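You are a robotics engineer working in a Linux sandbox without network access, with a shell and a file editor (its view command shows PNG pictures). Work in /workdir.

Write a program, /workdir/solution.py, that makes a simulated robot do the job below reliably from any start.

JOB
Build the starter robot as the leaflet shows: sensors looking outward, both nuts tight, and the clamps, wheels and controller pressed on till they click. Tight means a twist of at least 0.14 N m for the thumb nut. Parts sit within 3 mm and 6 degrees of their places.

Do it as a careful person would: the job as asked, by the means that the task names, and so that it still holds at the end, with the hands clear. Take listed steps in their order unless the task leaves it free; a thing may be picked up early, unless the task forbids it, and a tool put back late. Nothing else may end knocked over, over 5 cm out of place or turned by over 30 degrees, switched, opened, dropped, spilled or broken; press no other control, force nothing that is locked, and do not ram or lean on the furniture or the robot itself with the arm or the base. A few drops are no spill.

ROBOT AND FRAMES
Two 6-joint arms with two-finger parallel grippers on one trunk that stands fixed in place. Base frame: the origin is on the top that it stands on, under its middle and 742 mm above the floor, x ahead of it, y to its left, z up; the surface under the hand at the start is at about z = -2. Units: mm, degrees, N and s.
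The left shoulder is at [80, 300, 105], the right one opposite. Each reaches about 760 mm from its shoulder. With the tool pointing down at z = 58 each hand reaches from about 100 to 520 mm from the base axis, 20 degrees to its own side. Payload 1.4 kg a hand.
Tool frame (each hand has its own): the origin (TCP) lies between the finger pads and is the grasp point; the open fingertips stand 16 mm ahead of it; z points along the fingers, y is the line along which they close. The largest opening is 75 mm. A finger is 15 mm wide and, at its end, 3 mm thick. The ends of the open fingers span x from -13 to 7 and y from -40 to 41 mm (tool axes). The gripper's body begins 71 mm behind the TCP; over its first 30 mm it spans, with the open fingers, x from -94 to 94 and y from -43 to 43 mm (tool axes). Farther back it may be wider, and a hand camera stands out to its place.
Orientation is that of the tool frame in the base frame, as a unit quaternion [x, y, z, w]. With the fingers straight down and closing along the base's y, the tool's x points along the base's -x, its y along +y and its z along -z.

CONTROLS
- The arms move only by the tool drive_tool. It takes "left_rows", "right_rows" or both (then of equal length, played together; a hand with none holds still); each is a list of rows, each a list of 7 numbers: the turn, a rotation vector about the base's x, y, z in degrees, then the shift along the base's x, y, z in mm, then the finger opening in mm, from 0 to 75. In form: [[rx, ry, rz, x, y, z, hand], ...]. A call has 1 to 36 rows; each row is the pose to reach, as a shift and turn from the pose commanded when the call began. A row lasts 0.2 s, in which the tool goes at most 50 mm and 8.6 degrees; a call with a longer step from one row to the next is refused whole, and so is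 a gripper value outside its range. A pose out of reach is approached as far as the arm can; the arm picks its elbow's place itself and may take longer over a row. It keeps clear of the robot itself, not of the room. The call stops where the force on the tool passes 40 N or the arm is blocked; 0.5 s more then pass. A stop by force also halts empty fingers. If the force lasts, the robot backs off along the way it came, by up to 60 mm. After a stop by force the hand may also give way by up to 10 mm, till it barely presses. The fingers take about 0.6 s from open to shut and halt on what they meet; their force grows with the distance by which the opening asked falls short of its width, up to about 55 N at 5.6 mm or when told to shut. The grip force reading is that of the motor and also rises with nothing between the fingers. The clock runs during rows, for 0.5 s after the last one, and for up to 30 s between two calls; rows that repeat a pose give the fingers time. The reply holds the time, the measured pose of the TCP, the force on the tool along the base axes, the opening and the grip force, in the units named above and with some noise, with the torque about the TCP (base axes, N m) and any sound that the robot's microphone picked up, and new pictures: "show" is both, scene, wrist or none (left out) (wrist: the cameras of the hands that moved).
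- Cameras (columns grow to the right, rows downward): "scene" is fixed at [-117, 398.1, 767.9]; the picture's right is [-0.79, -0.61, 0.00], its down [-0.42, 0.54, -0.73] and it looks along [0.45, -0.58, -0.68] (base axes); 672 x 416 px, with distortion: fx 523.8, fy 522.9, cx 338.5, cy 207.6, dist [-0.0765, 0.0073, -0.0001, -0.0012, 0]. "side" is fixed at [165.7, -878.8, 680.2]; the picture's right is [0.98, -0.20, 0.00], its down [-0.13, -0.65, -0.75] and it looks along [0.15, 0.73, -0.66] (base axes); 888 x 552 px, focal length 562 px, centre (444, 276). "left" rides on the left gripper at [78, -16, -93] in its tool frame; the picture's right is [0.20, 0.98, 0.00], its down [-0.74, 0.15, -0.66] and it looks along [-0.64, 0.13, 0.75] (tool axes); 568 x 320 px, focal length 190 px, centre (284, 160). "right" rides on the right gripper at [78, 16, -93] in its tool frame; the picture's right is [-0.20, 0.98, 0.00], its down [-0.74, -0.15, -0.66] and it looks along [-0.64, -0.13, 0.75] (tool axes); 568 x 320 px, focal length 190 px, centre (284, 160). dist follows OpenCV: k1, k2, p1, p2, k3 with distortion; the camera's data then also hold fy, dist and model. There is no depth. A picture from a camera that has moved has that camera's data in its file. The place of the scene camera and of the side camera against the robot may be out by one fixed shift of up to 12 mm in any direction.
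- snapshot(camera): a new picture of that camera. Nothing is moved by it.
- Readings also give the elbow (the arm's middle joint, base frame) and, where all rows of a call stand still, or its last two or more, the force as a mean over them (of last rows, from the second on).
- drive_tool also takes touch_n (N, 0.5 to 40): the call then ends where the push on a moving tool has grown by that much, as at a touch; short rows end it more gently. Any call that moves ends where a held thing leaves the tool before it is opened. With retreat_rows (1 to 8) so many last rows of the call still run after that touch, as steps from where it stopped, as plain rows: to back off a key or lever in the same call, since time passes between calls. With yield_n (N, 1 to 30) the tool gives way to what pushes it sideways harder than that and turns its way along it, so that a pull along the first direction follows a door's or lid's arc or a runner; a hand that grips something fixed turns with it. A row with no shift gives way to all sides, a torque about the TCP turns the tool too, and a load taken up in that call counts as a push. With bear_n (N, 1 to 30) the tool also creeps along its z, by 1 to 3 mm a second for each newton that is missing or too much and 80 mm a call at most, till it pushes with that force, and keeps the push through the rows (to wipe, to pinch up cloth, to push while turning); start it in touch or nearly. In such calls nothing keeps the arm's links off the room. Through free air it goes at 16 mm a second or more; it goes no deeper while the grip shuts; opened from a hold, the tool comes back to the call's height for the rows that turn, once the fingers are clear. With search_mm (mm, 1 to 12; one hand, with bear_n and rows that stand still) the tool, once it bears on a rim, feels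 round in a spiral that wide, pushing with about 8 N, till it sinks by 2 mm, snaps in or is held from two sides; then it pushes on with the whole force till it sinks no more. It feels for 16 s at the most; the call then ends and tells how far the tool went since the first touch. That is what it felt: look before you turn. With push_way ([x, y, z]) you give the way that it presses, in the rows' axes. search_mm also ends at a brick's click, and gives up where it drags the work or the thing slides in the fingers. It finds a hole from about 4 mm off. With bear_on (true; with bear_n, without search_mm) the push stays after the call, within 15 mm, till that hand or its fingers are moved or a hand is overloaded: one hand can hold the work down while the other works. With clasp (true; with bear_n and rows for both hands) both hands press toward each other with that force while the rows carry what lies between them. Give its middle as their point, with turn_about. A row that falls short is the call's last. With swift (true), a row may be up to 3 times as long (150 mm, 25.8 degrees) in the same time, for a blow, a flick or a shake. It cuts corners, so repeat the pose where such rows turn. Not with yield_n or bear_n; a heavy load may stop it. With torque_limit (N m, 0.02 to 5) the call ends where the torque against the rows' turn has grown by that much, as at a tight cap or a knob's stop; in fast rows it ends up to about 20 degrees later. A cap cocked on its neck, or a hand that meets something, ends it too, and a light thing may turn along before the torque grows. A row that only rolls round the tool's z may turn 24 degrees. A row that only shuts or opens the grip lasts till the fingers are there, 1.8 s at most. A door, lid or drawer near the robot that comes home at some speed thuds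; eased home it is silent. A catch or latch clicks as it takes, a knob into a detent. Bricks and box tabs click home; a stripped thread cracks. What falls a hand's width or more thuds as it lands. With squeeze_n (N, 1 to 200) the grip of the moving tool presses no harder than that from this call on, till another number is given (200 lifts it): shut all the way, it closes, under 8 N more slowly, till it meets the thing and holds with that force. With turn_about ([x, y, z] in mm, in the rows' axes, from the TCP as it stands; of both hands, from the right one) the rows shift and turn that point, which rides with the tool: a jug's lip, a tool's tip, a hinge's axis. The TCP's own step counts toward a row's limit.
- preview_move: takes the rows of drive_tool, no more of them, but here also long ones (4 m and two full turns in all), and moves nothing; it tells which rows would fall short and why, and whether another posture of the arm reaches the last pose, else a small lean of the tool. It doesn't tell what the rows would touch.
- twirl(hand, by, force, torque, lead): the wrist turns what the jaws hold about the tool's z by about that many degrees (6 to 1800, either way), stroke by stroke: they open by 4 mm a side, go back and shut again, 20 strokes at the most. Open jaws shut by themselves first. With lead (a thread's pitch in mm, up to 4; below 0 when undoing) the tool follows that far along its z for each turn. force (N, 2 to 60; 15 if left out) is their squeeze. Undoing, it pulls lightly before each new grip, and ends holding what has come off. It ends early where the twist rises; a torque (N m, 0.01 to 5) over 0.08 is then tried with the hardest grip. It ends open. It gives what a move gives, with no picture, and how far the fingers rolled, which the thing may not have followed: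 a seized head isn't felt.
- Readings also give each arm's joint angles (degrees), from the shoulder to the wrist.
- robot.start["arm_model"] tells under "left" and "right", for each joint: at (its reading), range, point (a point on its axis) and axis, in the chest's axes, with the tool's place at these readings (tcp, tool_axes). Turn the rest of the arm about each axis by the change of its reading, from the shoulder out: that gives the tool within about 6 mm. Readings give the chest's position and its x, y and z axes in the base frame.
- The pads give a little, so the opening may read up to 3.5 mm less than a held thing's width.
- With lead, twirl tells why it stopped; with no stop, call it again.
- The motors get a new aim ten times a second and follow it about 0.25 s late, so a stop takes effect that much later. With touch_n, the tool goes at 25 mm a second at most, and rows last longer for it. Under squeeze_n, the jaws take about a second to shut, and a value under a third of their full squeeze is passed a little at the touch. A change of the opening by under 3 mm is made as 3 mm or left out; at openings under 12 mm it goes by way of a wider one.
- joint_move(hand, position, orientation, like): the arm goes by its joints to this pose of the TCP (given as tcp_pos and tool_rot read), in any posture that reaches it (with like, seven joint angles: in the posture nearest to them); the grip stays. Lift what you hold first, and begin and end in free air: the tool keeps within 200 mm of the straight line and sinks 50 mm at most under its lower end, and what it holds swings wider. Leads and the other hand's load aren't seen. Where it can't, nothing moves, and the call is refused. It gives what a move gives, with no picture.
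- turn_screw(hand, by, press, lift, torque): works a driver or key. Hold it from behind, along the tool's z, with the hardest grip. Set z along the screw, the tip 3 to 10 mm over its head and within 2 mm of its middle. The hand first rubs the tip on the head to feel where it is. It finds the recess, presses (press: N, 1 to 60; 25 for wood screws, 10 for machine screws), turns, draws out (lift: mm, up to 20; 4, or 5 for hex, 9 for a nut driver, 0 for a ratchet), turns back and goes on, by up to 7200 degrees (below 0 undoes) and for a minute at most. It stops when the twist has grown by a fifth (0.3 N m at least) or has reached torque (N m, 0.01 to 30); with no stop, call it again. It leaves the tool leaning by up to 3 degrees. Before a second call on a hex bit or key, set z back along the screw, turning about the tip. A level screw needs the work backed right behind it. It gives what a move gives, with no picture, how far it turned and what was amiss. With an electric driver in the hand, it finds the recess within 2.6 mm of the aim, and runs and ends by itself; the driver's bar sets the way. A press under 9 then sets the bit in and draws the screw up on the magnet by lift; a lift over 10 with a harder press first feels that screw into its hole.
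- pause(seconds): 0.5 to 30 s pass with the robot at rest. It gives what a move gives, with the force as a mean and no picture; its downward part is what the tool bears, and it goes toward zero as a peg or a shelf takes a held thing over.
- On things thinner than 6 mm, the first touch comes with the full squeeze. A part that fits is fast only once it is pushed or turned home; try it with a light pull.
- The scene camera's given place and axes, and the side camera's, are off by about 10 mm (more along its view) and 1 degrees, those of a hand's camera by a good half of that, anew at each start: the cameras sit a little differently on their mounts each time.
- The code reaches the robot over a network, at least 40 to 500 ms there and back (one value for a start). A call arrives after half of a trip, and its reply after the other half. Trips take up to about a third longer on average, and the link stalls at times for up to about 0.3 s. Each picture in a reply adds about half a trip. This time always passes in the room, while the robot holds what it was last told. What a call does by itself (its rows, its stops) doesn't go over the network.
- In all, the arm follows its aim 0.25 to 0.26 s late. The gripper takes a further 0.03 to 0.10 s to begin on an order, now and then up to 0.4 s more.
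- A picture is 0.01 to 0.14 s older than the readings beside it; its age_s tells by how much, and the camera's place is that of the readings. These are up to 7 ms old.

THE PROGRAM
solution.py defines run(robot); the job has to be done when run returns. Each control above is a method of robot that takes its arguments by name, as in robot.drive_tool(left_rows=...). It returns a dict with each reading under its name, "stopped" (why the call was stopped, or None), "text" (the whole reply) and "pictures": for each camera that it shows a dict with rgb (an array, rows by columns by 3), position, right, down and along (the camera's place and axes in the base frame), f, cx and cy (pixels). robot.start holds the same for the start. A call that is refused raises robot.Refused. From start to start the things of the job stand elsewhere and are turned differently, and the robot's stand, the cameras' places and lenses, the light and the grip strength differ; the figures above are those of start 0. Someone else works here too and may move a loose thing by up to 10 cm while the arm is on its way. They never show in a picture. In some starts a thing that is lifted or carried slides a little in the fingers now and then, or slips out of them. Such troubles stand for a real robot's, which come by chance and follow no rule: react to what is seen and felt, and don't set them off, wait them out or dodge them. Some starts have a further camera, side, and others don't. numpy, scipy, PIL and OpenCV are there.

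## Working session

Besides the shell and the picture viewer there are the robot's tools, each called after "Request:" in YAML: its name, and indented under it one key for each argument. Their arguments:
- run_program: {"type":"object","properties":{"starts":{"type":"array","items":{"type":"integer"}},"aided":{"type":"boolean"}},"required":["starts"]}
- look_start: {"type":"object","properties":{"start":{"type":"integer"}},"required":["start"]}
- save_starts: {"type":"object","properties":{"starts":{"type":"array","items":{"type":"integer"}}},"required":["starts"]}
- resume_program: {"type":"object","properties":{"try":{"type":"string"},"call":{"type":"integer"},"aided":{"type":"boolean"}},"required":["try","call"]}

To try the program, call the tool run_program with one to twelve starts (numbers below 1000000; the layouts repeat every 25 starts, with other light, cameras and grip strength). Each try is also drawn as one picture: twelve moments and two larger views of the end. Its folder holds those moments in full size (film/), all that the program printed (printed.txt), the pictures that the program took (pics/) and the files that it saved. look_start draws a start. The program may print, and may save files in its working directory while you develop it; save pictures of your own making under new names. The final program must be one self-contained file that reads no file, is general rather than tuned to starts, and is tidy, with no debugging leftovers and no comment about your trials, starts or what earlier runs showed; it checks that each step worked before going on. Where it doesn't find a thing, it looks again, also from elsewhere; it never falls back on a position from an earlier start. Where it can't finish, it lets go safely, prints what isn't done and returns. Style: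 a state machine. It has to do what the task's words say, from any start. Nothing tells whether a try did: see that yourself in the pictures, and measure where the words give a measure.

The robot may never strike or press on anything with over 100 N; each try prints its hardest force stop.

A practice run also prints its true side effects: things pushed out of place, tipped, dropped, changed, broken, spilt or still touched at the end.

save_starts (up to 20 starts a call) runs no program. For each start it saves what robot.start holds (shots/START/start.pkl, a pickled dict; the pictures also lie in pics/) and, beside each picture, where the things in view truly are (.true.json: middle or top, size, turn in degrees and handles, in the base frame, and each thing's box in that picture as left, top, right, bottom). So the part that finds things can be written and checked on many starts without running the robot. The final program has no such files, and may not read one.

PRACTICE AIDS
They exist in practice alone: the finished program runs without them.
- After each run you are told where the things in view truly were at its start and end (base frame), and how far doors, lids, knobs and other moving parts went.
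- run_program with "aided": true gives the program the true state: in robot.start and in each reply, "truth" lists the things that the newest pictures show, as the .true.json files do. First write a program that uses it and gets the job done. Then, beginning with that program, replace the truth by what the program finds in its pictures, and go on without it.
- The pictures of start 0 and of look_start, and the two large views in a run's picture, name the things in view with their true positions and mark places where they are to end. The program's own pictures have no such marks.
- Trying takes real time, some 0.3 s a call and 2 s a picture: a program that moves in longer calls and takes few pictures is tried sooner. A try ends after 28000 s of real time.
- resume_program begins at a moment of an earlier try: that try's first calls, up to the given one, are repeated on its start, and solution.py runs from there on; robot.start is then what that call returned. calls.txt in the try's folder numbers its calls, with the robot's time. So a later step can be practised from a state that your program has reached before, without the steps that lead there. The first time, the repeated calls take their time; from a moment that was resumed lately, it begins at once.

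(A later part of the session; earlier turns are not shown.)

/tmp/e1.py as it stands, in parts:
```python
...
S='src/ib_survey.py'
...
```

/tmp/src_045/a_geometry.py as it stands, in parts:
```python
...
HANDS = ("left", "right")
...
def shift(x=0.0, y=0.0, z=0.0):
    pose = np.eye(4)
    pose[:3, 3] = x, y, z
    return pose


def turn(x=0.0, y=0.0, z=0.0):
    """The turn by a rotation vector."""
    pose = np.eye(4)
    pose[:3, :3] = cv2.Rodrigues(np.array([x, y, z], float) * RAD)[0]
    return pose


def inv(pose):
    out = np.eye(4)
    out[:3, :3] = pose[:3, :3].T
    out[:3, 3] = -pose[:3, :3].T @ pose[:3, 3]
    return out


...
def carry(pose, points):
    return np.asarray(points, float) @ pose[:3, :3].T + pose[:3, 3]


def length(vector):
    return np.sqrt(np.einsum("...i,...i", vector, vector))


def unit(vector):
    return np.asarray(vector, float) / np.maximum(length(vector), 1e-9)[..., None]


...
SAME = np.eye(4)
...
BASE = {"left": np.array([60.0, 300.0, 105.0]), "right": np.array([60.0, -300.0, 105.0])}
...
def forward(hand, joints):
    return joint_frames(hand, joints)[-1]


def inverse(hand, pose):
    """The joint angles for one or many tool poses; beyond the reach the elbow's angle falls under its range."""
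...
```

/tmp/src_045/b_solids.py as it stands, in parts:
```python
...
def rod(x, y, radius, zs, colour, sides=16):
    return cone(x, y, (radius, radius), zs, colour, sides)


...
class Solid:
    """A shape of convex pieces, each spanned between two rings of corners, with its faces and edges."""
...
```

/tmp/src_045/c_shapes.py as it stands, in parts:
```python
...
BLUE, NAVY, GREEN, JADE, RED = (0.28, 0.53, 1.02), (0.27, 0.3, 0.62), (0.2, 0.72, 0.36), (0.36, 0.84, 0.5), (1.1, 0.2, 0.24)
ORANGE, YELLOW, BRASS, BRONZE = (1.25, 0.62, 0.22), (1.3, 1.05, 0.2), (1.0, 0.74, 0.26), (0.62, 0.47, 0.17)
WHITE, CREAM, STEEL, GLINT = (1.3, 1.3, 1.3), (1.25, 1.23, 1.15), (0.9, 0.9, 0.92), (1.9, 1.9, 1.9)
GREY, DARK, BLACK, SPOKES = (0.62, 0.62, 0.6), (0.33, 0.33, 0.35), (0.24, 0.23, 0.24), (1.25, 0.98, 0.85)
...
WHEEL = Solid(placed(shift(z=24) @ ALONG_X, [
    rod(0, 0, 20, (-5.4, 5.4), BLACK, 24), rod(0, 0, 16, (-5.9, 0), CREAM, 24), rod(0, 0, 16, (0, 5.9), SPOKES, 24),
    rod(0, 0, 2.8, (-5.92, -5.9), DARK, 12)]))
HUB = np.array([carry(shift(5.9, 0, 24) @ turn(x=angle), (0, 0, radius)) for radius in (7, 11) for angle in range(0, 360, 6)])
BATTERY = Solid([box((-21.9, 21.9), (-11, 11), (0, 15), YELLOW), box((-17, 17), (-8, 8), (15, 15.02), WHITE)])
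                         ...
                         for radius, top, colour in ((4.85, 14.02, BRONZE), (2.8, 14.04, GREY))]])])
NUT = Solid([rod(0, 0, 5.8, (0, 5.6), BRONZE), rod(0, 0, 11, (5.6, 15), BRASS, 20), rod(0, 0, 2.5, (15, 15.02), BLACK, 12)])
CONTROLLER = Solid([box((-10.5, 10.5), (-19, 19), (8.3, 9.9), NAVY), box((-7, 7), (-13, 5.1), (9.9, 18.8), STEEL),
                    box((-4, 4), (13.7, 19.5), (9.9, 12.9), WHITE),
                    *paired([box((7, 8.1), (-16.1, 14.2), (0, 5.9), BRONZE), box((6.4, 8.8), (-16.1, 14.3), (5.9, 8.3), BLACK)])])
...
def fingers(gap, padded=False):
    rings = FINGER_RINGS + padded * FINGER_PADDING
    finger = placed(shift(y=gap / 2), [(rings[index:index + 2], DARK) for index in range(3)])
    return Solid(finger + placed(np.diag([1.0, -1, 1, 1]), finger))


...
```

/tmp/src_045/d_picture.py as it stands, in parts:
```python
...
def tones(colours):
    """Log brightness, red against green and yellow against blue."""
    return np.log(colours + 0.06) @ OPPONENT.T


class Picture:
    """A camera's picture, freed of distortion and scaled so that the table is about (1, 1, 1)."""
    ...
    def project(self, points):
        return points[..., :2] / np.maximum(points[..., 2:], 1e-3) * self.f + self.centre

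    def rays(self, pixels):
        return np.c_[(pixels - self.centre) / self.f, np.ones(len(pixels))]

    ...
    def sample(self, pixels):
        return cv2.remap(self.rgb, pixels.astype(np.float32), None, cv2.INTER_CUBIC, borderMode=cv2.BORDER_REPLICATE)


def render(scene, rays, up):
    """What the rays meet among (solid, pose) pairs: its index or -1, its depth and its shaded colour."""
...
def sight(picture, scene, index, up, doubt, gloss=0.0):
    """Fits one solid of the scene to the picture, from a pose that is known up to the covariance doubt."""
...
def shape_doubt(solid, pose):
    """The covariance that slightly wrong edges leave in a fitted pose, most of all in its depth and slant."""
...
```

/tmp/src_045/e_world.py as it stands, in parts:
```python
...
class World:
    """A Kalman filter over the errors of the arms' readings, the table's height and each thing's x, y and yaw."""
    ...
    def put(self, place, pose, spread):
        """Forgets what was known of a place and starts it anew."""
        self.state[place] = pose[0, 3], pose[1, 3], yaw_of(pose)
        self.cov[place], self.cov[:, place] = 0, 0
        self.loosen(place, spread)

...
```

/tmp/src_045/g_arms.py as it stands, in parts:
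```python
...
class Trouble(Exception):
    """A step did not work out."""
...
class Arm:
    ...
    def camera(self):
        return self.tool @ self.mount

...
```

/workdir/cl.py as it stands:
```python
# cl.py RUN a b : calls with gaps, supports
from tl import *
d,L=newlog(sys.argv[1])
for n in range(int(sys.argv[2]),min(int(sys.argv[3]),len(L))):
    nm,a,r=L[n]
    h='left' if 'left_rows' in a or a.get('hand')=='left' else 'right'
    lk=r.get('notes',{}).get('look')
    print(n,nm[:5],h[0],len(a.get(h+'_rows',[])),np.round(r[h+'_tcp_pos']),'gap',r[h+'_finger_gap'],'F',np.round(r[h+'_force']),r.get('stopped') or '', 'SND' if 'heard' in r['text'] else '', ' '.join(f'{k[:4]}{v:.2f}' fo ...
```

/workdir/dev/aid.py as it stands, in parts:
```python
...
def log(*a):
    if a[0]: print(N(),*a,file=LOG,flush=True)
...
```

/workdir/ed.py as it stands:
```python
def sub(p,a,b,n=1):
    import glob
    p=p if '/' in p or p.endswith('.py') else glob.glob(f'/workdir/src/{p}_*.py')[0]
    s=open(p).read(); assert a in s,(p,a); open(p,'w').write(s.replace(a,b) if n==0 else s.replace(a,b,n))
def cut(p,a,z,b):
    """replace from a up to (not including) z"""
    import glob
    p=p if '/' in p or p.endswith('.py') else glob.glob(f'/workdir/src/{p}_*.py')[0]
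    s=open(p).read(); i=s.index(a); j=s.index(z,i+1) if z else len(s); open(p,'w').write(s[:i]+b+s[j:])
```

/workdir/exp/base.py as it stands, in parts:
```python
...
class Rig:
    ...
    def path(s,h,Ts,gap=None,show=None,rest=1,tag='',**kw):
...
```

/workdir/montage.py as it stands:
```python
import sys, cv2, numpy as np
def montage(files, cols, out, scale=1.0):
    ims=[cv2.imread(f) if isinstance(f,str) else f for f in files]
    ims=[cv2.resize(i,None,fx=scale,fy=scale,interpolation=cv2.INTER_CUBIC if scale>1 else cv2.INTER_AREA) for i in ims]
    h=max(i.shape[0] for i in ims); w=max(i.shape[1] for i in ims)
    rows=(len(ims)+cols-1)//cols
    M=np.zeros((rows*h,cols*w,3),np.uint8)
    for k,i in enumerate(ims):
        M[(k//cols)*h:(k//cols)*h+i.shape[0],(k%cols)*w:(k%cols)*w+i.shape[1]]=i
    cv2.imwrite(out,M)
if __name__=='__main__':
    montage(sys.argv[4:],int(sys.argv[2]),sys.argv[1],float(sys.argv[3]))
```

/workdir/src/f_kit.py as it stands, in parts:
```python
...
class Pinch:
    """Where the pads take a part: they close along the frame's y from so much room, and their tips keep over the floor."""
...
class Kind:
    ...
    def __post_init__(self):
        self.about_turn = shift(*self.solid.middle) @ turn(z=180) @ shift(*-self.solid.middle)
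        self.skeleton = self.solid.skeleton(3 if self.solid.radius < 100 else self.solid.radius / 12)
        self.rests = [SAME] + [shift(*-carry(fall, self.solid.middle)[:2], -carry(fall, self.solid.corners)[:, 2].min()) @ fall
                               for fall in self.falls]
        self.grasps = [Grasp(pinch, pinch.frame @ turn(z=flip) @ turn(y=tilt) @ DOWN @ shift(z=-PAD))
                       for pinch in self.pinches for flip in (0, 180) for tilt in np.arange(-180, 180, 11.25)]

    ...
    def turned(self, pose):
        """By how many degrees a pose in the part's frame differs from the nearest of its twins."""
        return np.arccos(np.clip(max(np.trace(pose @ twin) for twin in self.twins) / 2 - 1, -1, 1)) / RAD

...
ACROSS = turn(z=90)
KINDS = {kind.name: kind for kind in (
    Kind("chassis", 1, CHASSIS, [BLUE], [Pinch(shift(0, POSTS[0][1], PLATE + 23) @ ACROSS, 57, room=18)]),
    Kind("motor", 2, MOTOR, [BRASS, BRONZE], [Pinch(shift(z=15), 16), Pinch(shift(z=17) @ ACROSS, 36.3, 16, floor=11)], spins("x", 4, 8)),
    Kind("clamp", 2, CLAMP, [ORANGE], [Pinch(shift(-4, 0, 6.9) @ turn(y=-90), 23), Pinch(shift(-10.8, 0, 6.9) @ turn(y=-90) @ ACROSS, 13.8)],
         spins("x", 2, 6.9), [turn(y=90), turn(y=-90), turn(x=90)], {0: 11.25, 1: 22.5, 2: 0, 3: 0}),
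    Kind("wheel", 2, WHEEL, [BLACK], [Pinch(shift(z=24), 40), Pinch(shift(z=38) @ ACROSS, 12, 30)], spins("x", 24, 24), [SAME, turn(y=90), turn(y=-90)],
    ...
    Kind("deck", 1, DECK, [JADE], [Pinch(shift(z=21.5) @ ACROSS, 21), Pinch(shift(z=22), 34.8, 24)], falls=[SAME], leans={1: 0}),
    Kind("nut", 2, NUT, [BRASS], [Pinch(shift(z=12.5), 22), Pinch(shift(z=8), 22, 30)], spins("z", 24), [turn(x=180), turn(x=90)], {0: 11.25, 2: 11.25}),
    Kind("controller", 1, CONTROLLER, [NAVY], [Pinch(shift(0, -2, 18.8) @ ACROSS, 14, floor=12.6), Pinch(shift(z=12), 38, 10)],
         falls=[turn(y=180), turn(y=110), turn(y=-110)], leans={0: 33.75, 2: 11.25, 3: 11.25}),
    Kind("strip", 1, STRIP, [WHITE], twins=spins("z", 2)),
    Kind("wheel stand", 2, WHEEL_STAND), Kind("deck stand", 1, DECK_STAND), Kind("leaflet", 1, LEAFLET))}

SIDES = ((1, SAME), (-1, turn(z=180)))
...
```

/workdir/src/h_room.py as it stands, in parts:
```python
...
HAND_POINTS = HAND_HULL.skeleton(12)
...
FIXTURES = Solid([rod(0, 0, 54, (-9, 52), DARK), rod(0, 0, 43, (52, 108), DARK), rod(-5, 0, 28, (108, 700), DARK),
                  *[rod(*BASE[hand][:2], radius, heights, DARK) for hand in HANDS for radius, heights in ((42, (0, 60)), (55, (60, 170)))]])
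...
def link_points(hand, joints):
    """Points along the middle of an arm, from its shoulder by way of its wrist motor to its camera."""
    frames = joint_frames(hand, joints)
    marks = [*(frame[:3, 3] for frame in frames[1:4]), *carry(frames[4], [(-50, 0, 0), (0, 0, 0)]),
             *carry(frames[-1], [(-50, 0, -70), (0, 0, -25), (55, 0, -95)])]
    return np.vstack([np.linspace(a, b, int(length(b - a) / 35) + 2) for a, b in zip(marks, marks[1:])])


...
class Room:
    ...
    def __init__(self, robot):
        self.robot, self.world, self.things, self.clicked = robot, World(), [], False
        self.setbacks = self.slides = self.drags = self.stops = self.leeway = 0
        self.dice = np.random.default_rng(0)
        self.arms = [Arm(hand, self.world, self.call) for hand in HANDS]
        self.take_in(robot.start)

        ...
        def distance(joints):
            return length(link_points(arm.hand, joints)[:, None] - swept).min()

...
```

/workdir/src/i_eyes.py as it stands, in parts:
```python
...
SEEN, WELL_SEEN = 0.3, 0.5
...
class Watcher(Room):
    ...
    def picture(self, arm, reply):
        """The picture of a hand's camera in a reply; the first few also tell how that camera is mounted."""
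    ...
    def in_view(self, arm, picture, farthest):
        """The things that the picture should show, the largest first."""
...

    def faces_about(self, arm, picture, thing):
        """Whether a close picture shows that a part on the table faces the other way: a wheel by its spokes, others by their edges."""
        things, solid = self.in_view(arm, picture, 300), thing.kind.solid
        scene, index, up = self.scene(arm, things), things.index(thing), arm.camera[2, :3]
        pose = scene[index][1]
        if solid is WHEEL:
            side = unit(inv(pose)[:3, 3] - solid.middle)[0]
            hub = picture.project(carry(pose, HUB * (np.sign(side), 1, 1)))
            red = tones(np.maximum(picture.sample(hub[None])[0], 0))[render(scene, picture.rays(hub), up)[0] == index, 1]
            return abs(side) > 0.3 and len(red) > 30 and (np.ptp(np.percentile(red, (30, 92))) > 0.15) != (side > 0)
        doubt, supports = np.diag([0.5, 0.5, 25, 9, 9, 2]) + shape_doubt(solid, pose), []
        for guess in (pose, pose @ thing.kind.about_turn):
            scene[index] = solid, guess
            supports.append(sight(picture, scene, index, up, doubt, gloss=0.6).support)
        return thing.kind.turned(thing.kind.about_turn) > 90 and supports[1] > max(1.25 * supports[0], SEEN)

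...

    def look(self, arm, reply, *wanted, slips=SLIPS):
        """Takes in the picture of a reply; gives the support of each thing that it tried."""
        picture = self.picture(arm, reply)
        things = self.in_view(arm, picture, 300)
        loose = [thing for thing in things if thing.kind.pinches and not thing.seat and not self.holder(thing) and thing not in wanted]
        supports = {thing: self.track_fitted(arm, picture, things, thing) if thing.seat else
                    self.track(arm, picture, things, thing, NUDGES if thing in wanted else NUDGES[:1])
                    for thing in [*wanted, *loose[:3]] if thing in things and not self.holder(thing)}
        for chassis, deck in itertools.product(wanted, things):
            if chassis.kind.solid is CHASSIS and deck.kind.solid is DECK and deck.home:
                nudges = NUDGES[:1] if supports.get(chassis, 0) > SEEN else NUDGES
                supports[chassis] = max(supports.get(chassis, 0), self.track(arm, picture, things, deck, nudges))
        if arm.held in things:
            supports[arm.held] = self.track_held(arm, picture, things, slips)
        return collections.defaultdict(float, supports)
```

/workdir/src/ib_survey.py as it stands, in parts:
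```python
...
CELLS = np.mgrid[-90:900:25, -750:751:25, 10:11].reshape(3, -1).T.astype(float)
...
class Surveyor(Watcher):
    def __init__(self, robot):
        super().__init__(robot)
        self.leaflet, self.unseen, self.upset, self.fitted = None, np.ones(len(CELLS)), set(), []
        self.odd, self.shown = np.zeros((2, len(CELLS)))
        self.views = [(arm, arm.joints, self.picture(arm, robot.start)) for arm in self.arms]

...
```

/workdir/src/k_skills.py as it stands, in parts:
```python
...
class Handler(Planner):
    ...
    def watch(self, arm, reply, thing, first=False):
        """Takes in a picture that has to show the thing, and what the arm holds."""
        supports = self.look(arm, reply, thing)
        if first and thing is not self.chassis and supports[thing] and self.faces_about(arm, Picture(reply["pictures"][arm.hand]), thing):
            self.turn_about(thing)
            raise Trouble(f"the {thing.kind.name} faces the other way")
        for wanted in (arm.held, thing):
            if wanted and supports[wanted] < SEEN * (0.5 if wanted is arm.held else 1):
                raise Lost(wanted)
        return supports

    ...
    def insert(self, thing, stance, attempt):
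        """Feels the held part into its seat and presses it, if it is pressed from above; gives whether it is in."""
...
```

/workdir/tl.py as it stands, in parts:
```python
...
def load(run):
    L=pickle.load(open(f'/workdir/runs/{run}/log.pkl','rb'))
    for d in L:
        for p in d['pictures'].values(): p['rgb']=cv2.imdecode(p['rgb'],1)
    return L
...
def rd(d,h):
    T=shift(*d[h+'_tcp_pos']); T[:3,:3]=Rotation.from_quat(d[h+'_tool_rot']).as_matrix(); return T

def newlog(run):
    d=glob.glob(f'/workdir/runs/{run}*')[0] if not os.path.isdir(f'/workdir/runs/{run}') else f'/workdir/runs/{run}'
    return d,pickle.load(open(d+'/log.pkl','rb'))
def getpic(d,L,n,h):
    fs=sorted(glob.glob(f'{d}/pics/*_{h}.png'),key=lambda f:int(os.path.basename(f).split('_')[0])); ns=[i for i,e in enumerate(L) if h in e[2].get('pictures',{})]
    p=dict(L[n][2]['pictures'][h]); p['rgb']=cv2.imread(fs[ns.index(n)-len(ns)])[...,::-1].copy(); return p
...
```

View /tmp/m.png

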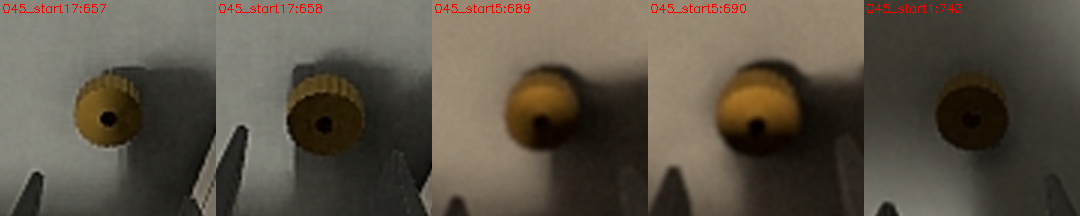

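```bash
cd /workdir; cp src/c_shapes.py /tmp/c_old.py; cat > /tmp/e4.py <<'EOF'
import sys; sys.path.insert(0,'/workdir')
from ed import *
sub('c','rod(0, 0, 2.5, (15, 15.02), BLACK, 12)])','rod(0, 0, 2.5, (15, 15.02), BLACK, 12),\n             rod(0, 0, 5.6, (-0.02, 0), GOLD), rod(0, 0, 2.9, (-0.04, -0.02), BLACK, 12)])')
sub('c','ORANGE, YELLOW, BRASS, BRONZE = (1.25, 0.62, 0.22), (1.3, 1.05, 0.2),','ORANGE, YELLOW, GOLD, BRASS, BRONZE = (1.25, 0.62, 0.22), (1.3, 1.05, 0.2), (1.6, 1.25, 0.6),')
EOF
python3 /tmp/e4.py; sed -n '/^class Match/,$p' src/d_picture.py; time (python3 t_cf.py 045_start{17,1,3}:nut & python3 t_cf.py 045_start{5,10,11}:nut; wait)
```

```text
class Match:
    """The edges that one solid of a scene should show, and the edges that the picture has near them."""

    PITCH = 0.5

    def __init__(self, picture, scene, index, up, reach, gloss=0.0):
        solid, pose = scene[index]
        self.picture, self.reach = picture, reach
        edges, shares = solid.outline(pose, 2 / picture.f)
        points = solid.on_edges(edges, shares)
        seen = carry(pose, points)
        pixels = picture.project(seen)
        along = unit(picture.project(carry(pose, solid.on_edges(edges, shares + 0.01))) - pixels)
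        across = along[:, ::-1] * (1, -1)
        owner, depth, colour = render(scene, picture.rays(np.vstack([pixels + k * across for k in (-0.05, 0.05, -0.9, 0.9)])), up)
        glared = tones(np.minimum(colour + gloss * (owner == index)[:, None], 1.5)).reshape(4, -1, 3)
        owner, depth, colour = owner.reshape(4, -1), depth.reshape(4, -1), tones(colour).reshape(4, -1, 3)
        contrast, glare = (colour[3] - colour[2]) * (1, 2, 2), (glared[3] - glared[2]) * (1, 2, 2)
        hidden = ((depth[2:] < seen[:, 2] - 4) & (owner[2:] != index)).any(0) | (depth[:2].min(0) < seen[:, 2] - 0.8)
        keep = ~hidden & picture.holds(pixels) & (length(contrast) > 0.1) & (length(colour[1] - colour[0]) > 0.05)
        self.count = int(keep.sum())
        self.edges, self.shares = edges[keep], shares[keep]
        self.points, self.pixels, self.across = points[keep], pixels[keep], across[keep]
        self.offsets, self.strengths = np.zeros((self.count, 1)), np.zeros((self.count, 1))
        self.trust = np.clip(length(contrast[keep]) / 0.8, 0.3, 1)
        if self.count:
            self.find_edges(along[keep], contrast[keep], glare[keep])

    def find_edges(self, along, contrast, glare):
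        """The strongest steps of colour across each edge point, weighed by their likeness to those expected, with or without glare."""
        steps = np.arange(-self.reach - 2, self.reach + 2.1, self.PITCH)
        line = self.pixels[:, None] + steps[:, None] * self.across[:, None]
        profile = np.maximum(sum(self.picture.sample(line + k * along[:, None]) for k in (-1, 0, 1)) / 3, 0)
        slope = length(profile[:, 4:-2] - profile[:, 2:-4])
        tone = tones(profile)
        change = (tone[:, 7:-1] - tone[:, 1:-7]) * (1, 2, 2)
        before, here, after = slope[:, :-2], slope[:, 1:-1], slope[:, 2:]
        clear = (here / (0.03 + 0.05 * profile[:, 4:-4].mean(2))) ** 2
        agreement = np.max([share * (change * unit(step)[:, None]).sum(2) / np.maximum(length(change), 0.4 * length(step)[:, None] + 1e-6)
                            for share, step in ((1, contrast), (0.9, glare))], 0)
        doubt = np.clip(0.6 - 0.8 * length(contrast)[:, None], 0.03, 1)
        strength = clear / (1 + clear) * (doubt + (1 - doubt) * np.clip(agreement, 0, 1) ** 2)
        strength *= (here > before) & (here >= after)
        strength *= here / np.maximum(ndimage.maximum_filter1d(here * (strength > 0.3), 11, axis=1), here + 1e-6)
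        places = steps[4:-4] + self.PITCH * (after - before) / np.maximum(2 * (2 * here - before - after), 1e-6)
        best = np.argsort(-strength, axis=1)[:, :2 + int(self.reach) // 2]
        self.offsets = np.clip(np.take_along_axis(places, best, 1), -self.reach, self.reach)
        self.strengths = np.take_along_axis(strength, best, 1)

    def moved(self, pose):
        """How far across itself each edge point lies with the solid at pose, and how that follows the pose."""
        seen = carry(pose, self.points)
        moves = ((self.picture.project(seen) - self.pixels) * self.across).sum(1)
        pull = np.c_[self.across, -(self.across * seen[:, :2]).sum(1) / seen[:, 2]] * (self.picture.f / seen[:, 2:])
        pull = pull @ pose[:3, :3]
        return moves, np.c_[np.cross(self.points, pull) * RAD, pull]

    def pull(self, pose, blur):
        """The normal equations (6 x 6 and 6) for a step of the pose, in its own frame, toward the edges."""
        moves, slopes = self.moved(pose)
        misses = self.offsets - moves[:, None]
        shares = self.strengths * np.exp(-0.5 * (misses / blur) ** 2)
        shares *= (self.trust / (shares.sum(1) + 0.15) / (0.7 + blur ** 2))[:, None]
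        return (slopes.T * shares.sum(1)) @ slopes, slopes.T @ (shares * misses).sum(1)

    def votes(self, moves, blur):
        """The summed support for each row of moves of the edge points."""
        steps = np.arange(-self.reach - 1, self.reach + 1.1, self.PITCH)
        table = (self.strengths[:, None] * np.exp(-0.5 * ((self.offsets[:, None] - steps[:, None]) / blur) ** 2)).max(2)
        table[:, [0, -1]] = 0
        cells = np.clip(np.rint((moves - steps[0]) / self.PITCH).astype(int), 0, len(steps) - 1)
        return table[np.arange(self.count), cells] @ self.trust

    def support(self, pose, blur=0.8):
        """The share of the edges that the picture bears out with the solid at pose: of all, and in the weakest direction."""
        misses = self.offsets - self.moved(pose)[0][:, None]
        borne = (self.strengths * np.exp(-0.5 * (misses / blur) ** 2)).max(1) * self.trust
        facing = np.cos(np.arctan2(*self.across.T) - np.arange(0, 180, 15)[:, None] * RAD) ** 4
        return borne.sum() / (self.trust.sum() + 1), (facing @ borne / (facing @ self.trust + 0.3)).min()


@dataclass
class Sighting:
    """A solid's pose in a camera, the share of its edges that was seen, and normal equations for a step from the guess."""
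    pose: np.ndarray
    support: float = 0.0
    weakest: float = 0.0
    count: int = 0
    weight: np.ndarray = None
    pull: np.ndarray = None

    def step(self, solid, doubt):
        """The likeliest step from a guess with this covariance; next to nothing is made of the solid's apparent size."""
        return doubt @ np.linalg.solve(np.eye(6) + self.weight @ (doubt + 8 * shape_doubt(solid, self.pose)), self.pull)


def sight(picture, scene, index, up, doubt, gloss=0.0):
    """Fits one solid of the scene to the picture, from a pose that is known up to the covariance doubt."""
    scene = list(scene)
    solid, guess = scene[index]
    pose, firmness = guess, np.linalg.inv(doubt + np.eye(6) * 1e-4)
    middle = carry(pose, solid.middle)
    slide = picture.f / middle[2] * np.c_[np.eye(2), -middle[:2] / middle[2]] @ pose[:3, :3] @ restep(shift(*solid.middle))[3:]
    scatter = slide @ doubt @ slide.T + np.eye(2) * 0.1
    stages = [(5, (1.8, 1.4, 1.1)), (3, (0.9, 0.7, 0.6, 0.6))]
    if np.trace(scatter) > 2:
        reach = int(min(3 * np.sqrt(np.trace(scatter)) + 2, 30))
        match = Match(picture, scene, index, up, reach, gloss)
        if match.count < 8:
            return Sighting(pose)
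        moves = np.mgrid[-reach:reach + 1:1.3, -reach:reach + 1:1.3].reshape(2, -1).T
        blur = np.clip(np.sqrt(np.trace(doubt[:3, :3])) * RAD * solid.radius * picture.f / middle[2], 1.2, 3)
        oddness = (moves @ np.linalg.inv(scatter) * moves).sum(1)
        move = moves[(match.votes(moves @ match.across.T, blur) / (1 + oddness / 30)).argmax()]
        pose = pose @ to_pose(doubt @ slide.T @ np.linalg.solve(scatter, move))
        stages = [(9, (3.5, 3, 2.5))] * int(blur > 1.5) + stages
    for reach, blurs in stages:
        scene[index] = solid, pose
        match = Match(picture, scene, index, up, reach, gloss)
        if match.count < 8:
            return Sighting(pose)
        for blur in blurs:
            weight, pull = match.pull(pose, blur)
            pose = pose @ to_pose(np.linalg.solve(weight + firmness, pull + firmness @ to_step(inv(pose) @ guess)))
    weight, pull = match.pull(pose, 0.6)
    soften = np.linalg.inv(np.eye(6) + weight @ shape_doubt(solid, pose))
    return Sighting(pose, *match.support(pose), match.count, soften @ weight, soften @ (pull + weight @ to_step(inv(guess) @ pose)))


def shape_doubt(solid, pose):
    """The covariance that slightly wrong edges leave in a fitted pose, most of all in its depth and slant."""
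    ray, share = solid.middle - inv(pose)[:3, 3], 0.6 / np.median(solid.high - solid.low)
    along, about, doubt = np.outer(unit(ray), unit(ray)), restep(shift(*-solid.middle)), np.zeros((6, 6))
    doubt[:3, :3] = (share ** 2 * (np.eye(3) - along) + (0.2 / solid.radius) ** 2 * along) / RAD ** 2
    doubt[3:, 3:] = 0.1 ** 2 * np.eye(3) + share ** 2 * np.outer(ray, ray)
    return about @ doubt @ about.T


start5 688 nut0 47/28/28/47 42/22/22/40 | 835 nut0 54/24/25/54 54/24/24/53
start10 754 nut0 72/33/34/73 70/31/30/70 | 883 nut0 66/28/29/65 51/26/25/52 | 906 nut0 64/35/34/64 61/32/32/62
start11 686 nut0 58/32/31/58 51/29/30/51 | 820 nut0 65/35/35/65 60/33/32/61
start17 656 nut0 69/33/33/71 67/32/30/69 | 667 nut0 64/31/29/63 66/30/29/66 | 1015 nut0 56/45/46/58 44/57/55/45 | 1212 nut0 68/54/54/68 67/53/52/68
start1 590 nut0 57/31/32/57 54/29/29/55 | 718 nut0 65/36/36/66 55/24/24/54 | 742 nut0 65/30/31/66 60/28/28/60
start3 615 nut0 62/29/28/64 65/29/29/64 | 775 nut0 60/30/28/61 60/27/26/59
real	0m14.198s
user	0m23.451s
sys	0m0.244s
```

```bash
cd /workdir; cat > t_nut.py <<'EOF'
from tl import *
d,L=newlog('045_start17'); S=[]
for n in (1016,1017,1019,1213,1214,1216,1217,1218):
    h='left'
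    if h not in L[n][2]['pictures']: continue
    lk=L[n][2]['notes']['look']; tcp=carry(inv(lk[2]),(0,0,25))
    sc=[(KINDS[k].solid,T) for k,T,_ in lk[3] if length(T[:3,3])<300]+[(fingers(lk[1]),inv(lk[2]))]
    i=min((i for i in range(len(sc)) if sc[i][0] is NUT),key=lambda i:length(carry(sc[i][1],NUT.middle)-tcp))
    S.append((Picture(getpic(d,L,n,h)),sc,i))
H=shift(z=15)@turn(x=180)
def score(rb,hb,rh,cb,cu,cr):
    N=Solid([rod(0,0,rb,(0,hb),cb),rod(0,0,11,(hb,15),BRASS,20),rod(0,0,10.9,(hb-.02,hb),cu,20),rod(0,0,rb-.05,(-.02,0),cr),rod(0,0,rh,(-.04,-.02),BLACK,12)]); o=[]
    for pic,sc,i in S:
        sc=list(sc); T=sc[i][1]; sc[i]=N,T@H
        o.append(sight(pic,sc,i,T[:3,2],np.diag([.5,.5,25,16,16,2])+shape_doubt(N,T@H),gloss=.6).support)
    return o
p=[5.8,5.6,2.9,BRONZE,BRASS,GOLD]; DK=(.45,.33,.12)
opts=[(4.6,5,5.4,5.8,6.2),(4,5,5.6,6.3,7,8),(2.2,2.6,3,3.5,4),(BRONZE,BRASS,GOLD),(DK,BRONZE,BRASS),(BRASS,GOLD,BRONZE)]
for it in range(2):
    for j,os_ in enumerate(opts):
        r=[np.mean(score(*p[:j],v,*p[j+1:])) for v in os_]; p[j]=os_[np.argmax(r)]
        if it: print(j,np.round(r,2))
print(p,np.round(score(*p),2))
EOF
python3 t_nut.py
```

```text
0 [0.58 0.58 0.58 0.59 0.59]
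1 [0.54 0.57 0.59 0.59 0.59 0.55]
2 [0.58 0.59 0.59 0.57 0.54]
3 [0.55 0.56 0.59]
4 [0.57 0.59 0.56]
5 [0.58 0.59 0.59]
[5.8, 6.3, 3, (1.6, 1.25, 0.6), (0.62, 0.47, 0.17), (1.6, 1.25, 0.6)] [0.57 0.59 0.61 0.67 0.66 0.6  0.44]
```

```bash
cd /workdir; cat > /tmp/e5.py <<'EOF'
import sys; sys.path.insert(0,'/workdir')
from ed import *
sub('f','        self.about_turn = shift(*self.solid.middle) @ turn(z=180) @ shift(*-self.solid.middle)\n',
 '        self.about_turn, self.overturn = (shift(*self.solid.middle) @ half @ shift(*-self.solid.middle) for half in (turn(z=180), turn(x=180)))\n')
cut('i','    def faces_about(','    def look(','''    def spokes_behind(self, picture, scene, index, up):
        """Whether a wheel shows spokes on the side that should have none, or the other way round."""
        pose = scene[index][1]
        side = unit(inv(pose)[:3, 3] - WHEEL.middle)[0]
        hub = picture.project(carry(pose, HUB * (np.sign(side), 1, 1)))
        red = tones(np.maximum(picture.sample(hub[None])[0], 0))[render(scene, picture.rays(hub), up)[0] == index, 1]
        return abs(side) > 0.3 and len(red) > 30 and (np.ptp(np.percentile(red, (30, 92))) > 0.15) != (side > 0)

    def half_turn(self, arm, picture, thing):
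        """The half turn by which a close picture shows a part on the table to lie otherwise than was thought, or None."""
        things, kind = self.in_view(arm, picture, 300), thing.kind
        scene, index, up = self.scene(arm, things), things.index(thing), arm.camera[2, :3]
        pose = scene[index][1]

        def support(half):
            scene[index] = kind.solid, pose @ half
            glossy = kind.solid is NUT and (thing.offset @ half)[2, 2] < -0.9
            doubt = np.diag([0.5, 0.5, 25, 9, 9, 2]) + shape_doubt(*scene[index])
            return sight(picture, scene, index, up, doubt, gloss=0.6).support * (1.5 if glossy else 1)

        if kind.solid is WHEEL:
            return kind.about_turn if self.spokes_behind(picture, scene, index, up) else None
        rivals = [(kind.about_turn, 1.25)] * bool(kind.turned(kind.about_turn) > 90)
        rivals += [(kind.overturn, 1.07)] * bool(kind in self.upset and kind.solid in (NUT, BATTERY) and abs(thing.offset[2, 2]) > 0.9)
        return next((half for half, margin in rivals if support(half) > max(margin * support(SAME), SEEN)), None)

    def turn_about(self, thing, half):
        """Takes it that a part on the table lies turned by this half turn."""
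        pose, offset = self.pose(thing) @ half, thing.offset @ half
        thing.offset = min(thing.kind.rests, key=lambda rest: length((offset @ inv(rest))[2] * (20, 20, 20, 1) - (0, 0, 20, 0)))
        self.world.put(thing.place, pose @ inv(thing.offset), 2)

''')
cut('k','        if first and thing is not self.chassis and supports[thing] and','        for wanted in (arm.held, thing):','''        if first and thing is not self.chassis and supports[thing]:
            if (half := self.half_turn(arm, Picture(reply["pictures"][arm.hand]), thing)) is not None:
                self.turn_about(thing, half)
                raise Trouble(f"the {thing.kind.name} faces the other way")
''')
sub('src/ib_survey.py','self.leaflet, self.unseen, self.upset, self.fitted = None, np.ones(len(CELLS)), set(), []','self.leaflet, self.unseen, self.fitted = None, np.ones(len(CELLS)), []')
sub('h','self.robot, self.world, self.things, self.clicked = robot, World(), [], False','self.robot, self.world, self.things, self.upset, self.clicked = robot, World(), [], set(), False')
EOF
python3 /tmp/e5.py; ./mk.sh exp/b2.py; cat t_rest.py; python3 t_rest.py nut controller sensor clamp wheel battery spacer
```

```text
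from off import *
import sys
w,L=at('043_start19',30)
keep=[t for t in w.things if t.kind.name in('leaflet','chassis')]; show(w)
tl.log=lambda *a:None
for name in sys.argv[1:]:
    k=KINDS[name]
    for i,rest in enumerate(k.rests):
        out=[]
        for yaw in (0,90,200):
            w.things=list(keep); t=w.add(k,rest,shift(330,330,w.world.table)@turn(z=yaw)@rest,1); t.belief=2;t.lead=.3; t0=time.time()
            try:
                seats=[s for s in SEATS if s.kind is k]; p,a,b=w.plan(seats)
                lean=0 if b.station.seat else length(apart(b.station.lies,b.station.pose)[:3])
                out.append(f"{k.pinches.index(a.grasp.pinch)}{tilts([a,b])}->{'seat' if b.station.seat else [r is b.station.rest for r in k.rests].index(True)}/{lean:.0f} {time.time()-t0:.0f}s")
            except Trouble as e: out.append(f'NO {time.time()-t0:.0f}s')
        print(name,i,' | '.join(out),flush=True)
leaflet [641, 7] -92; wheel [183, -155] -126; motor [387, -96] -64; strip [369, -241] 85; spacer [469, -12] -1; sensor [503, -220] 50; sensor [278, -274] -155; spacer [239, 125] 3; motor [175, 59] 76; nut [403, 13] 5; battery [342, 330] 78; wheel [318, 211] 120; chassis [308, 19] -0; clamp [390, 189] 127; spacer [390, 278] 1; deck [477, 244] -103; clamp [482, 142] -150; controller [482, 327] 129; nut [443, -365] -1; spacer [398, 84] 0; sensor [438, -158] -37
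nut 0 0[0, 0]->seat/0 0s | 0[0, 0]->seat/0 0s | 0[0, 0]->seat/0 0s
nut 1 NO 1s | NO 1s | NO 1s
nut 2 0[34, -45]->0/11 1s | 0[0, 0]->2/0 1s | 0[34, -45]->0/11 1s
controller 0 0[0, 0]->seat/0 0s | 0[0, 0]->seat/0 0s | 0[0, 0]->seat/0 0s
controller 1 1[-34, 25]->3/11 1s | 1[34, -25]->3/11 1s | 1[-34, 25]->2/11 1s
controller 2 1[-3, -3]->2/0 1s | 1[31, -45]->0/34 0s | 1[2, 2]->2/0 1s
controller 3 1[2, 2]->3/0 1s | 1[31, -45]->0/34 0s | 1[-3, -3]->3/0 1s
sensor 0 0[0, 0]->seat/0 0s | 0[0, 0]->seat/0 0s | 0[0, 0]->seat/0 0s
sensor 1 0[0, 0]->1/0 0s | 0[0, 0]->1/0 0s | 0[0, 0]->1/0 0s
sensor 2 0[33, -34]->0/0 0s | 0[0, 0]->2/0 0s | 0[-45, 22]->seat/0 0s
sensor 3 2[-23, -23]->3/0 0s | 2[-23, -23]->3/0 0s | 2[-23, -23]->3/0 0s
sensor 4 2[-23, -23]->4/0 0s | 2[-23, -23]->4/0 0s | 2[-23, -23]->4/0 0s
clamp 0 0[-34, 34]->1/23 0s | 0[34, -45]->1/11 0s | 0[0, 0]->0/0 1s
clamp 1 1[0, 0]->seat/0 0s | 1[0, 0]->seat/0 0s | 1[0, 0]->seat/0 0s
clamp 2 0[0, 0]->2/0 3s | 0[34, -45]->0/11 0s | 0[0, 0]->2/0 3s
clamp 3 1[-34, 34]->1/23 0s | 1[34, -45]->1/11 0s | 1[0, 0]->3/0 1s
wheel 0 0[0, 0]->seat/0 0s | 0[0, 0]->seat/0 0s | 0[-23, -22]->seat/0 0s
wheel 1 0[0, 0]->seat/0 0s | 0[0, 0]->seat/0 0s | 0[-23, -22]->seat/0 0s
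wheel 2 0[34, -45]->1/11 1s | 0[34, -45]->1/11 1s | 0[34, -45]->1/11 1s
wheel 3 0[34, -45]->1/11 1s | 0[34, -45]->1/11 1s | 0[34, -45]->1/11 1s
battery 0 0[0, 0]->seat/0 0s | 0[0, 0]->seat/0 0s | 0[0, 0]->seat/0 0s
battery 1 1[34, -45]->0/11 0s | 1[0, 0]->1/0 1s | 1[34, -45]->0/11 0s
battery 2 2[34, -45]->1/11 0s | NO 0s | 2[34, -45]->1/11 0s
spacer 0 0[0, 0]->seat/0 0s | 0[0, 0]->seat/0 0s | 0[0, 0]->seat/0 0s
spacer 1 0[34, -45]->0/11 1s | 0[0, 0]->1/0 0s | 0[34, -45]->0/11 1s
```

```bash
cd /workdir; cat > /tmp/e6.py <<'EOF'
import sys; sys.path.insert(0,'/workdir')
from ed import *
sub('f','[turn(x=180), turn(x=90)], {0: 11.25, 2: 11.25})','[turn(x=180), turn(y=90)], {0: 11.25, 2: 11.25})')
cut('f','    Kind("controller", 1','    Kind("strip"','''    Kind("controller", 1, CONTROLLER, [NAVY],
         [Pinch(shift(0, -2, 18.8) @ ACROSS, 14, floor=12.6), Pinch(shift(z=12), 38, 10),
          *[Pinch(shift(7 * side, 0, 12) @ turn(y=-7.5 * side), 38, 14) for side in (-1, 1)]],
         falls=[turn(y=180), turn(y=110), turn(y=-110)], leans={0: 22.5, 2: 11.25, 3: 11.25}),
''')
EOF
python3 /tmp/e6.py; python3 t_rest.py nut controller
```

```text
leaflet [641, 7] -92; wheel [183, -155] -126; motor [387, -96] -64; strip [369, -241] 85; spacer [469, -12] -1; sensor [503, -220] 50; sensor [278, -274] -155; spacer [239, 125] 3; motor [175, 59] 76; nut [403, 13] 5; battery [342, 330] 78; wheel [318, 211] 120; chassis [308, 19] -0; clamp [390, 189] 127; spacer [390, 278] 1; deck [477, 244] -103; clamp [482, 142] -150; controller [482, 327] 129; nut [443, -365] -1; spacer [398, 84] 0; sensor [438, -158] -37
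nut 0 0[0, 0]->seat/0 0s | 0[0, 0]->seat/0 0s | 0[0, 0]->seat/0 0s
nut 1 1[34, -45]->2/11 1s | 1[34, -45]->2/11 1s | 1[34, -45]->2/11 1s
nut 2 0[0, 0]->2/0 1s | 0[34, -45]->0/11 1s | 0[0, 0]->2/0 1s
controller 0 0[0, 0]->seat/0 0s | 0[0, 0]->seat/0 0s | 0[0, 0]->seat/0 0s
controller 1 1[-34, 25]->3/11 2s | 1[34, -25]->3/11 3s | 1[-34, 25]->2/11 2s
controller 2 1[-3, -3]->2/0 3s | 2[39, -49]->0/22 1s | 1[2, 2]->2/0 2s
controller 3 1[2, 2]->3/0 2s | 3[39, -49]->0/23 1s | 1[-3, -3]->3/0 2s
```

```bash
cd /workdir; grep -n "LOWEST\|def joint_room" -A1 src/a_geometry.py | head -20; cat > t_meet.py <<'EOF'
from tl import *
ok=[];bad=[]
for d in sorted(glob.glob('runs/04[0-5]_*')):
    try: L=pickle.load(open(d+'/log.pkl','rb'))
    except Exception: continue
    seen=[]
    for n,(nm,a,r) in enumerate(L):
        h=next((h for h in HANDS if h+'_rows' in a),None)
        if not h or 'text' not in r: continue
        q=np.array(r[h+'_joint angles'])[[0,1,3,4,5,6]]; p=np.array(r[h+'_tcp_pos']); rr=length(p[:2]-BASE[h][:2])
        if 'meet' in r['text']:
            bad.append(q)
            if all(np.abs(q-s).max()>6 for s in seen): seen.append(q); print(d[5:],n,h[0],q.round(),p.round(),round(rr),re.findall(r'[^;\n]*meet[^;\n]*',r['text'])[0][-70:])
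        else: ok.append(np.r_[q,rr])
ok=np.array(ok); print(len(bad),np.histogram(ok[:,2],range(130,170,3)))
EOF
python3 t_meet.py
```

```text
102:LOWEST = np.array([-148.0, -88, 14, -88, -88, -118])
103-HIGHEST = np.array([148.0, 118, 158, 88, 88, 118])
--
149:def joint_room(joints):
150-    """How many degrees the joint nearest to its end has left."""
151:    return np.minimum(joints - LOWEST, HIGHEST - joints).min(-1)
152-
040_start12 983 l [42. 14. 88. 80. 89. 67.] [261.  56. 133.] 316  as far as the arm can: row 8 (row 8: the arm would meet the other arm
040_start15 16 l [108.  32.  60.  84.  91. -94.] [ -28. -119.  141.] 428 ar as the arm can: row 10 (row 10: the arm would meet the robot's body
040_start15 18 l [108.  33.  60.  77.  91. -86.] [ -32. -142.  139.] 452  far as the arm can: row 3 (row 3: the arm would meet the robot's body
040_start6 164 l [114. -11. 121.  78.  90. -45.] [ 26. 144. 106.] 160  far as the arm can: row 5 (row 5: the arm would meet the robot's body
040_start6 220 l [108. -11. 113.  84.  90. -46.] [ 38. 131. 138.] 171  far as the arm can: row 5 (row 5: the arm would meet the robot's body
040_start8 33 r [116. -10. 122.  81.  90. -44.] [  24. -161.  104.] 143 ar as the arm can: row 13 (row 13: the arm would meet the robot's body
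040_start8 720 r [105. -10. 121.  81.  90. -33.] [  48. -161.  105.] 140 ar as the arm can: row 36 (row 36: the arm would meet the robot's body
043_start13 357 r [103.  -9. 130.  84.  90. -16.] [  53. -219.   91.] 81 ar as the arm can: row 32 (row 32: the arm would meet the robot's body
043_start14 9 l [102. -10. 121.  81.  90.   0.] [ 32. 171. 107.] 132  far as the arm can: row 7 (row 7: the arm would meet the robot's body
043_start14 33 l [131. -26. 130.  83.  81.  -2.] [-15. 253. 110.] 89 ar as the arm can: row 23 (row 23: the arm would meet the robot's body
043_start22 581 l [ 75. -27. 150.  62. 111. -70.] [182. 222.  45.] 145  far as the arm can: row 2 (row 2: the arm would meet the robot's body
043_start22 1018 l [49. 24. 79. 76. 90. -9.] [288.  47. 110.] 340 s far as the arm can: row 13 (row 13: the arm would meet the other arm
043_start37 42 r [104. -10. 121.  81.  90. -38.] [  53. -157.  105.] 143 ar as the arm can: row 27 (row 27: the arm would meet the robot's body
043_start37 316 l [-130.  -36.   85.   83.  107.  -12.] [-82. 379. 341.] 162  as far as the arm can: row 9 (row 9: the arm would meet the other arm
044_start3 110 r [101. -22. 128.  84.  86.  -5.] [  33. -214.  113.] 90 ar as the arm can: row 24 (row 24: the arm would meet the robot's body
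044_start3 125 r [104. -10. 121.  81.  90. -35.] [  50. -159.  106.] 142 ar as the arm can: row 25 (row 25: the arm would meet the robot's body
044_start3 142 r [105. -10. 121.  81.  90.  -4.] [  28. -172.  107.] 132 ar as the arm can: row 18 (row 18: the arm would meet the robot's body
044_start3 147 l [105. -13. 122.  73.  91.   0.] [ 22. 149. 100.] 156  far as the arm can: row 4 (row 4: the arm would meet the robot's body
044_start3 156 r [104. -10. 121.  80.  90.   2.] [  26. -170.  106.] 134 ar as the arm can: row 34 (row 34: the arm would meet the robot's body
044_start37 85 r [117. -10. 121.  81.  90. -45.] [  23. -158.  104.] 146 ar as the arm can: row 12 (row 12: the arm would meet the robot's body
044_start37 130 r [104. -10. 121.  81.  90.  -4.] [  32. -172.  107.] 131 ar as the arm can: row 27 (row 27: the arm would meet the robot's body
044_start4 275 l [118. -10. 121.  81.  90. -46.] [ 21. 158. 104.] 147 ar as the arm can: row 11 (row 11: the arm would meet the robot's body
044_start4 289 l [104. -10. 120.  82.  90.   4.] [ 24. 172. 110.] 133  far as the arm can: row 4 (row 4: the arm would meet the robot's body
044_start5 147 l [ 98.  -7. 137.  57. 135. 100.] [120.  98.  33.] 210  far as the arm can: row 6 (row 6: the arm would meet the robot's body
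044_start9 239 l [105. -10. 122.  80.  90. -34.] [ 48. 161. 101.] 139  far as the arm can: row 8 (row 8: the arm would meet the robot's body
044_start9 275 r [103. -10. 121.  81.  90.  -0.] [  31. -171.  106.] 132 ar as the arm can: row 18 (row 18: the arm would meet the robot's body
045_start10 1530 r [106. -14. 119.  73.  90.  -6.] [  16. -132.  115.] 174  far as the arm can: row 1 (row 1: the arm would meet the robot's body
045_start12 34 r [107.  36.  62.  82.  90. -90.] [-26. 118. 100.] 427 ar as the arm can: row 35 (row 35: the arm would meet the robot's body
045_start12 38 l [113. -15. 121.  72.  89. -39.] [ 13. 126. 107.] 180 ar as the arm can: row 19 (row 19: the arm would meet the robot's body
045_start17 411 r [108.  30.  69.  78.  88.  94.] [-116.   86.  114.] 424  far as the arm can: row 5 (row 5: the arm would meet the robot's body
045_start17 432 r [121. -10. 119.  72.  92. -33.] [  -6. -128.  105.] 184  far as the arm can: row 5 (row 5: the arm would meet the robot's body
045_start18 290 r [  4.  -5. 144.  67.  74.  40.] [ 128. -221.   35.] 104  far as the arm can: row 2 (row 2: the arm would meet the robot's body
045_start18 304 r [ 70. -25. 140.  69.  90. -70.] [ 142. -198.   56.] 130  far as the arm can: row 2 (row 2: the arm would meet the robot's body
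045_start18 426 r [105. -21. 145.  62. 102. -79.] [ 100. -153.   40.] 152  far as the arm can: row 4 (row 4: the arm would meet the robot's body
045_start18 459 r [ 95. -24. 144.  64.  90. -90.] [  92. -155.   37.] 149  far as the arm can: row 3 (row 3: the arm would meet the robot's body
045_start21 23 r [123. -10.  92.  84.  89. -10.] [ -58. -112.  213.] 222 ar as the arm can: row 15 (row 15: the arm would meet the robot's body
101 (array([818, 820, 834, 395, 382, 120,  77,   6,   0,   0,   0,   0,   0]), array([130, 133, 136, 139, 142, 145, 148, 151, 154, 157, 160, 163, 166, 169]))
```

```bash
cd /workdir; cat > t_meet.py <<'EOF'
from tl import *
ok=[];bad=[]
def feats(h,q):
    P=link_points(h,q); T=forward(h,q); H=carry(T,HAND_POINTS)
    wide=carry(T,np.mgrid[-94:95:47,-43:44:43,-101:-70:30].reshape(3,-1).T)
    return length(P[:,:2]-(-5,0)).min(), FIXTURES.distance(H,99), length(H[:,:2]-BASE[h][:2]).min(), length(wide[:,:2]-BASE[h][:2]).min(), q[2]
for d in sorted(glob.glob('runs/04[0-5]_*')):
    try: L=pickle.load(open(d+'/log.pkl','rb'))
    except Exception: continue
    seen=[]
    for n,(nm,a,r) in enumerate(L):
        h=next((h for h in HANDS if h+'_rows' in a),None)
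        if not h or 'text' not in r: continue
        q=inverse(h,rd(r,h))
        if 'meet the robot' in r['text']:
            if all(np.abs(q-s).max()>6 for s in seen): seen.append(q); bad.append((d[5:],n,np.round(feats(h,q)),np.round(a[h+'_rows'][-1][3:6]),np.round(r[h+'_force'])))
        elif length(np.array(r[h+'_tcp_pos'])[:2]-BASE[h][:2])<190 or r[h+'_tcp_pos'][0]<130: ok.append(feats(h,q))
ok=np.array(ok)
print('mast',sorted(int(b[2][0]) for b in bad if b[2][0]<110))
for b in bad:
    if b[2][0]>=110: print(*b)
print(np.sort(ok[:,0])[[0,3,10,20,40,80]],np.sort(ok[:,1])[[0,3,10,20,40,80]],np.sort(ok[:,2])[[0,3,10,20,40,80,160]],np.sort(ok[:,3])[[0,3,10,20,40,80,160]])
EOF
python3 t_meet.py; python3 cl.py 045_start18 424 427 | cut -c1-330
```

```text
mast [28, 31, 32, 32, 49, 49, 49, 49, 49, 49, 50, 50, 50, 51, 51, 52, 52, 58, 72, 74, 75, 86, 88, 89, 98, 99, 104]
043_start14 33 [165.  21.   4.   7. 130.] [-66. -22. -37.] [1. 0. 0.]
043_start22 581 [166.  24.  78.  87. 150.] [-0.  1. -5.] [ 0. -1. -0.]
045_start18 290 [254.   8.  62.  69. 144.] [-2. -1.  1.] [1. 0. 2.]
045_start18 304 [174.  29.  84.  92. 140.] [ 1. -2. -2.] [0. 0. 1.]
045_start18 459 [110.  41.  95. 103. 144.] [  1. -23. -24.] [-1. -1. 11.]
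045_start21 23 [110.  38.  94. 103.  93.] [-106.  215.    4.] [ 1. -1. -3.]
[16.93 21.64 37.65 49.54 56.08 77.24] [-11.32  -9.1   -5.16   4.69   6.26   8.73] [ 1.54  5.18 21.23 40.34 50.52 51.8  52.56] [ 3.94 18.   29.1  44.71 51.3  52.5  53.22]
424 drive r 4 [  99. -152.   42.] gap 17.4 F [ 0. -1.  2.]   chas0.59 sens0.66
425 drive r 4 [  99. -152.   42.] gap 17.4 F [-0. -0.  4.]   chas0.61 sens0.67
426 drive r 4 [ 100. -153.   40.] gap 17.4 F [-1.  2.  9.]   
```

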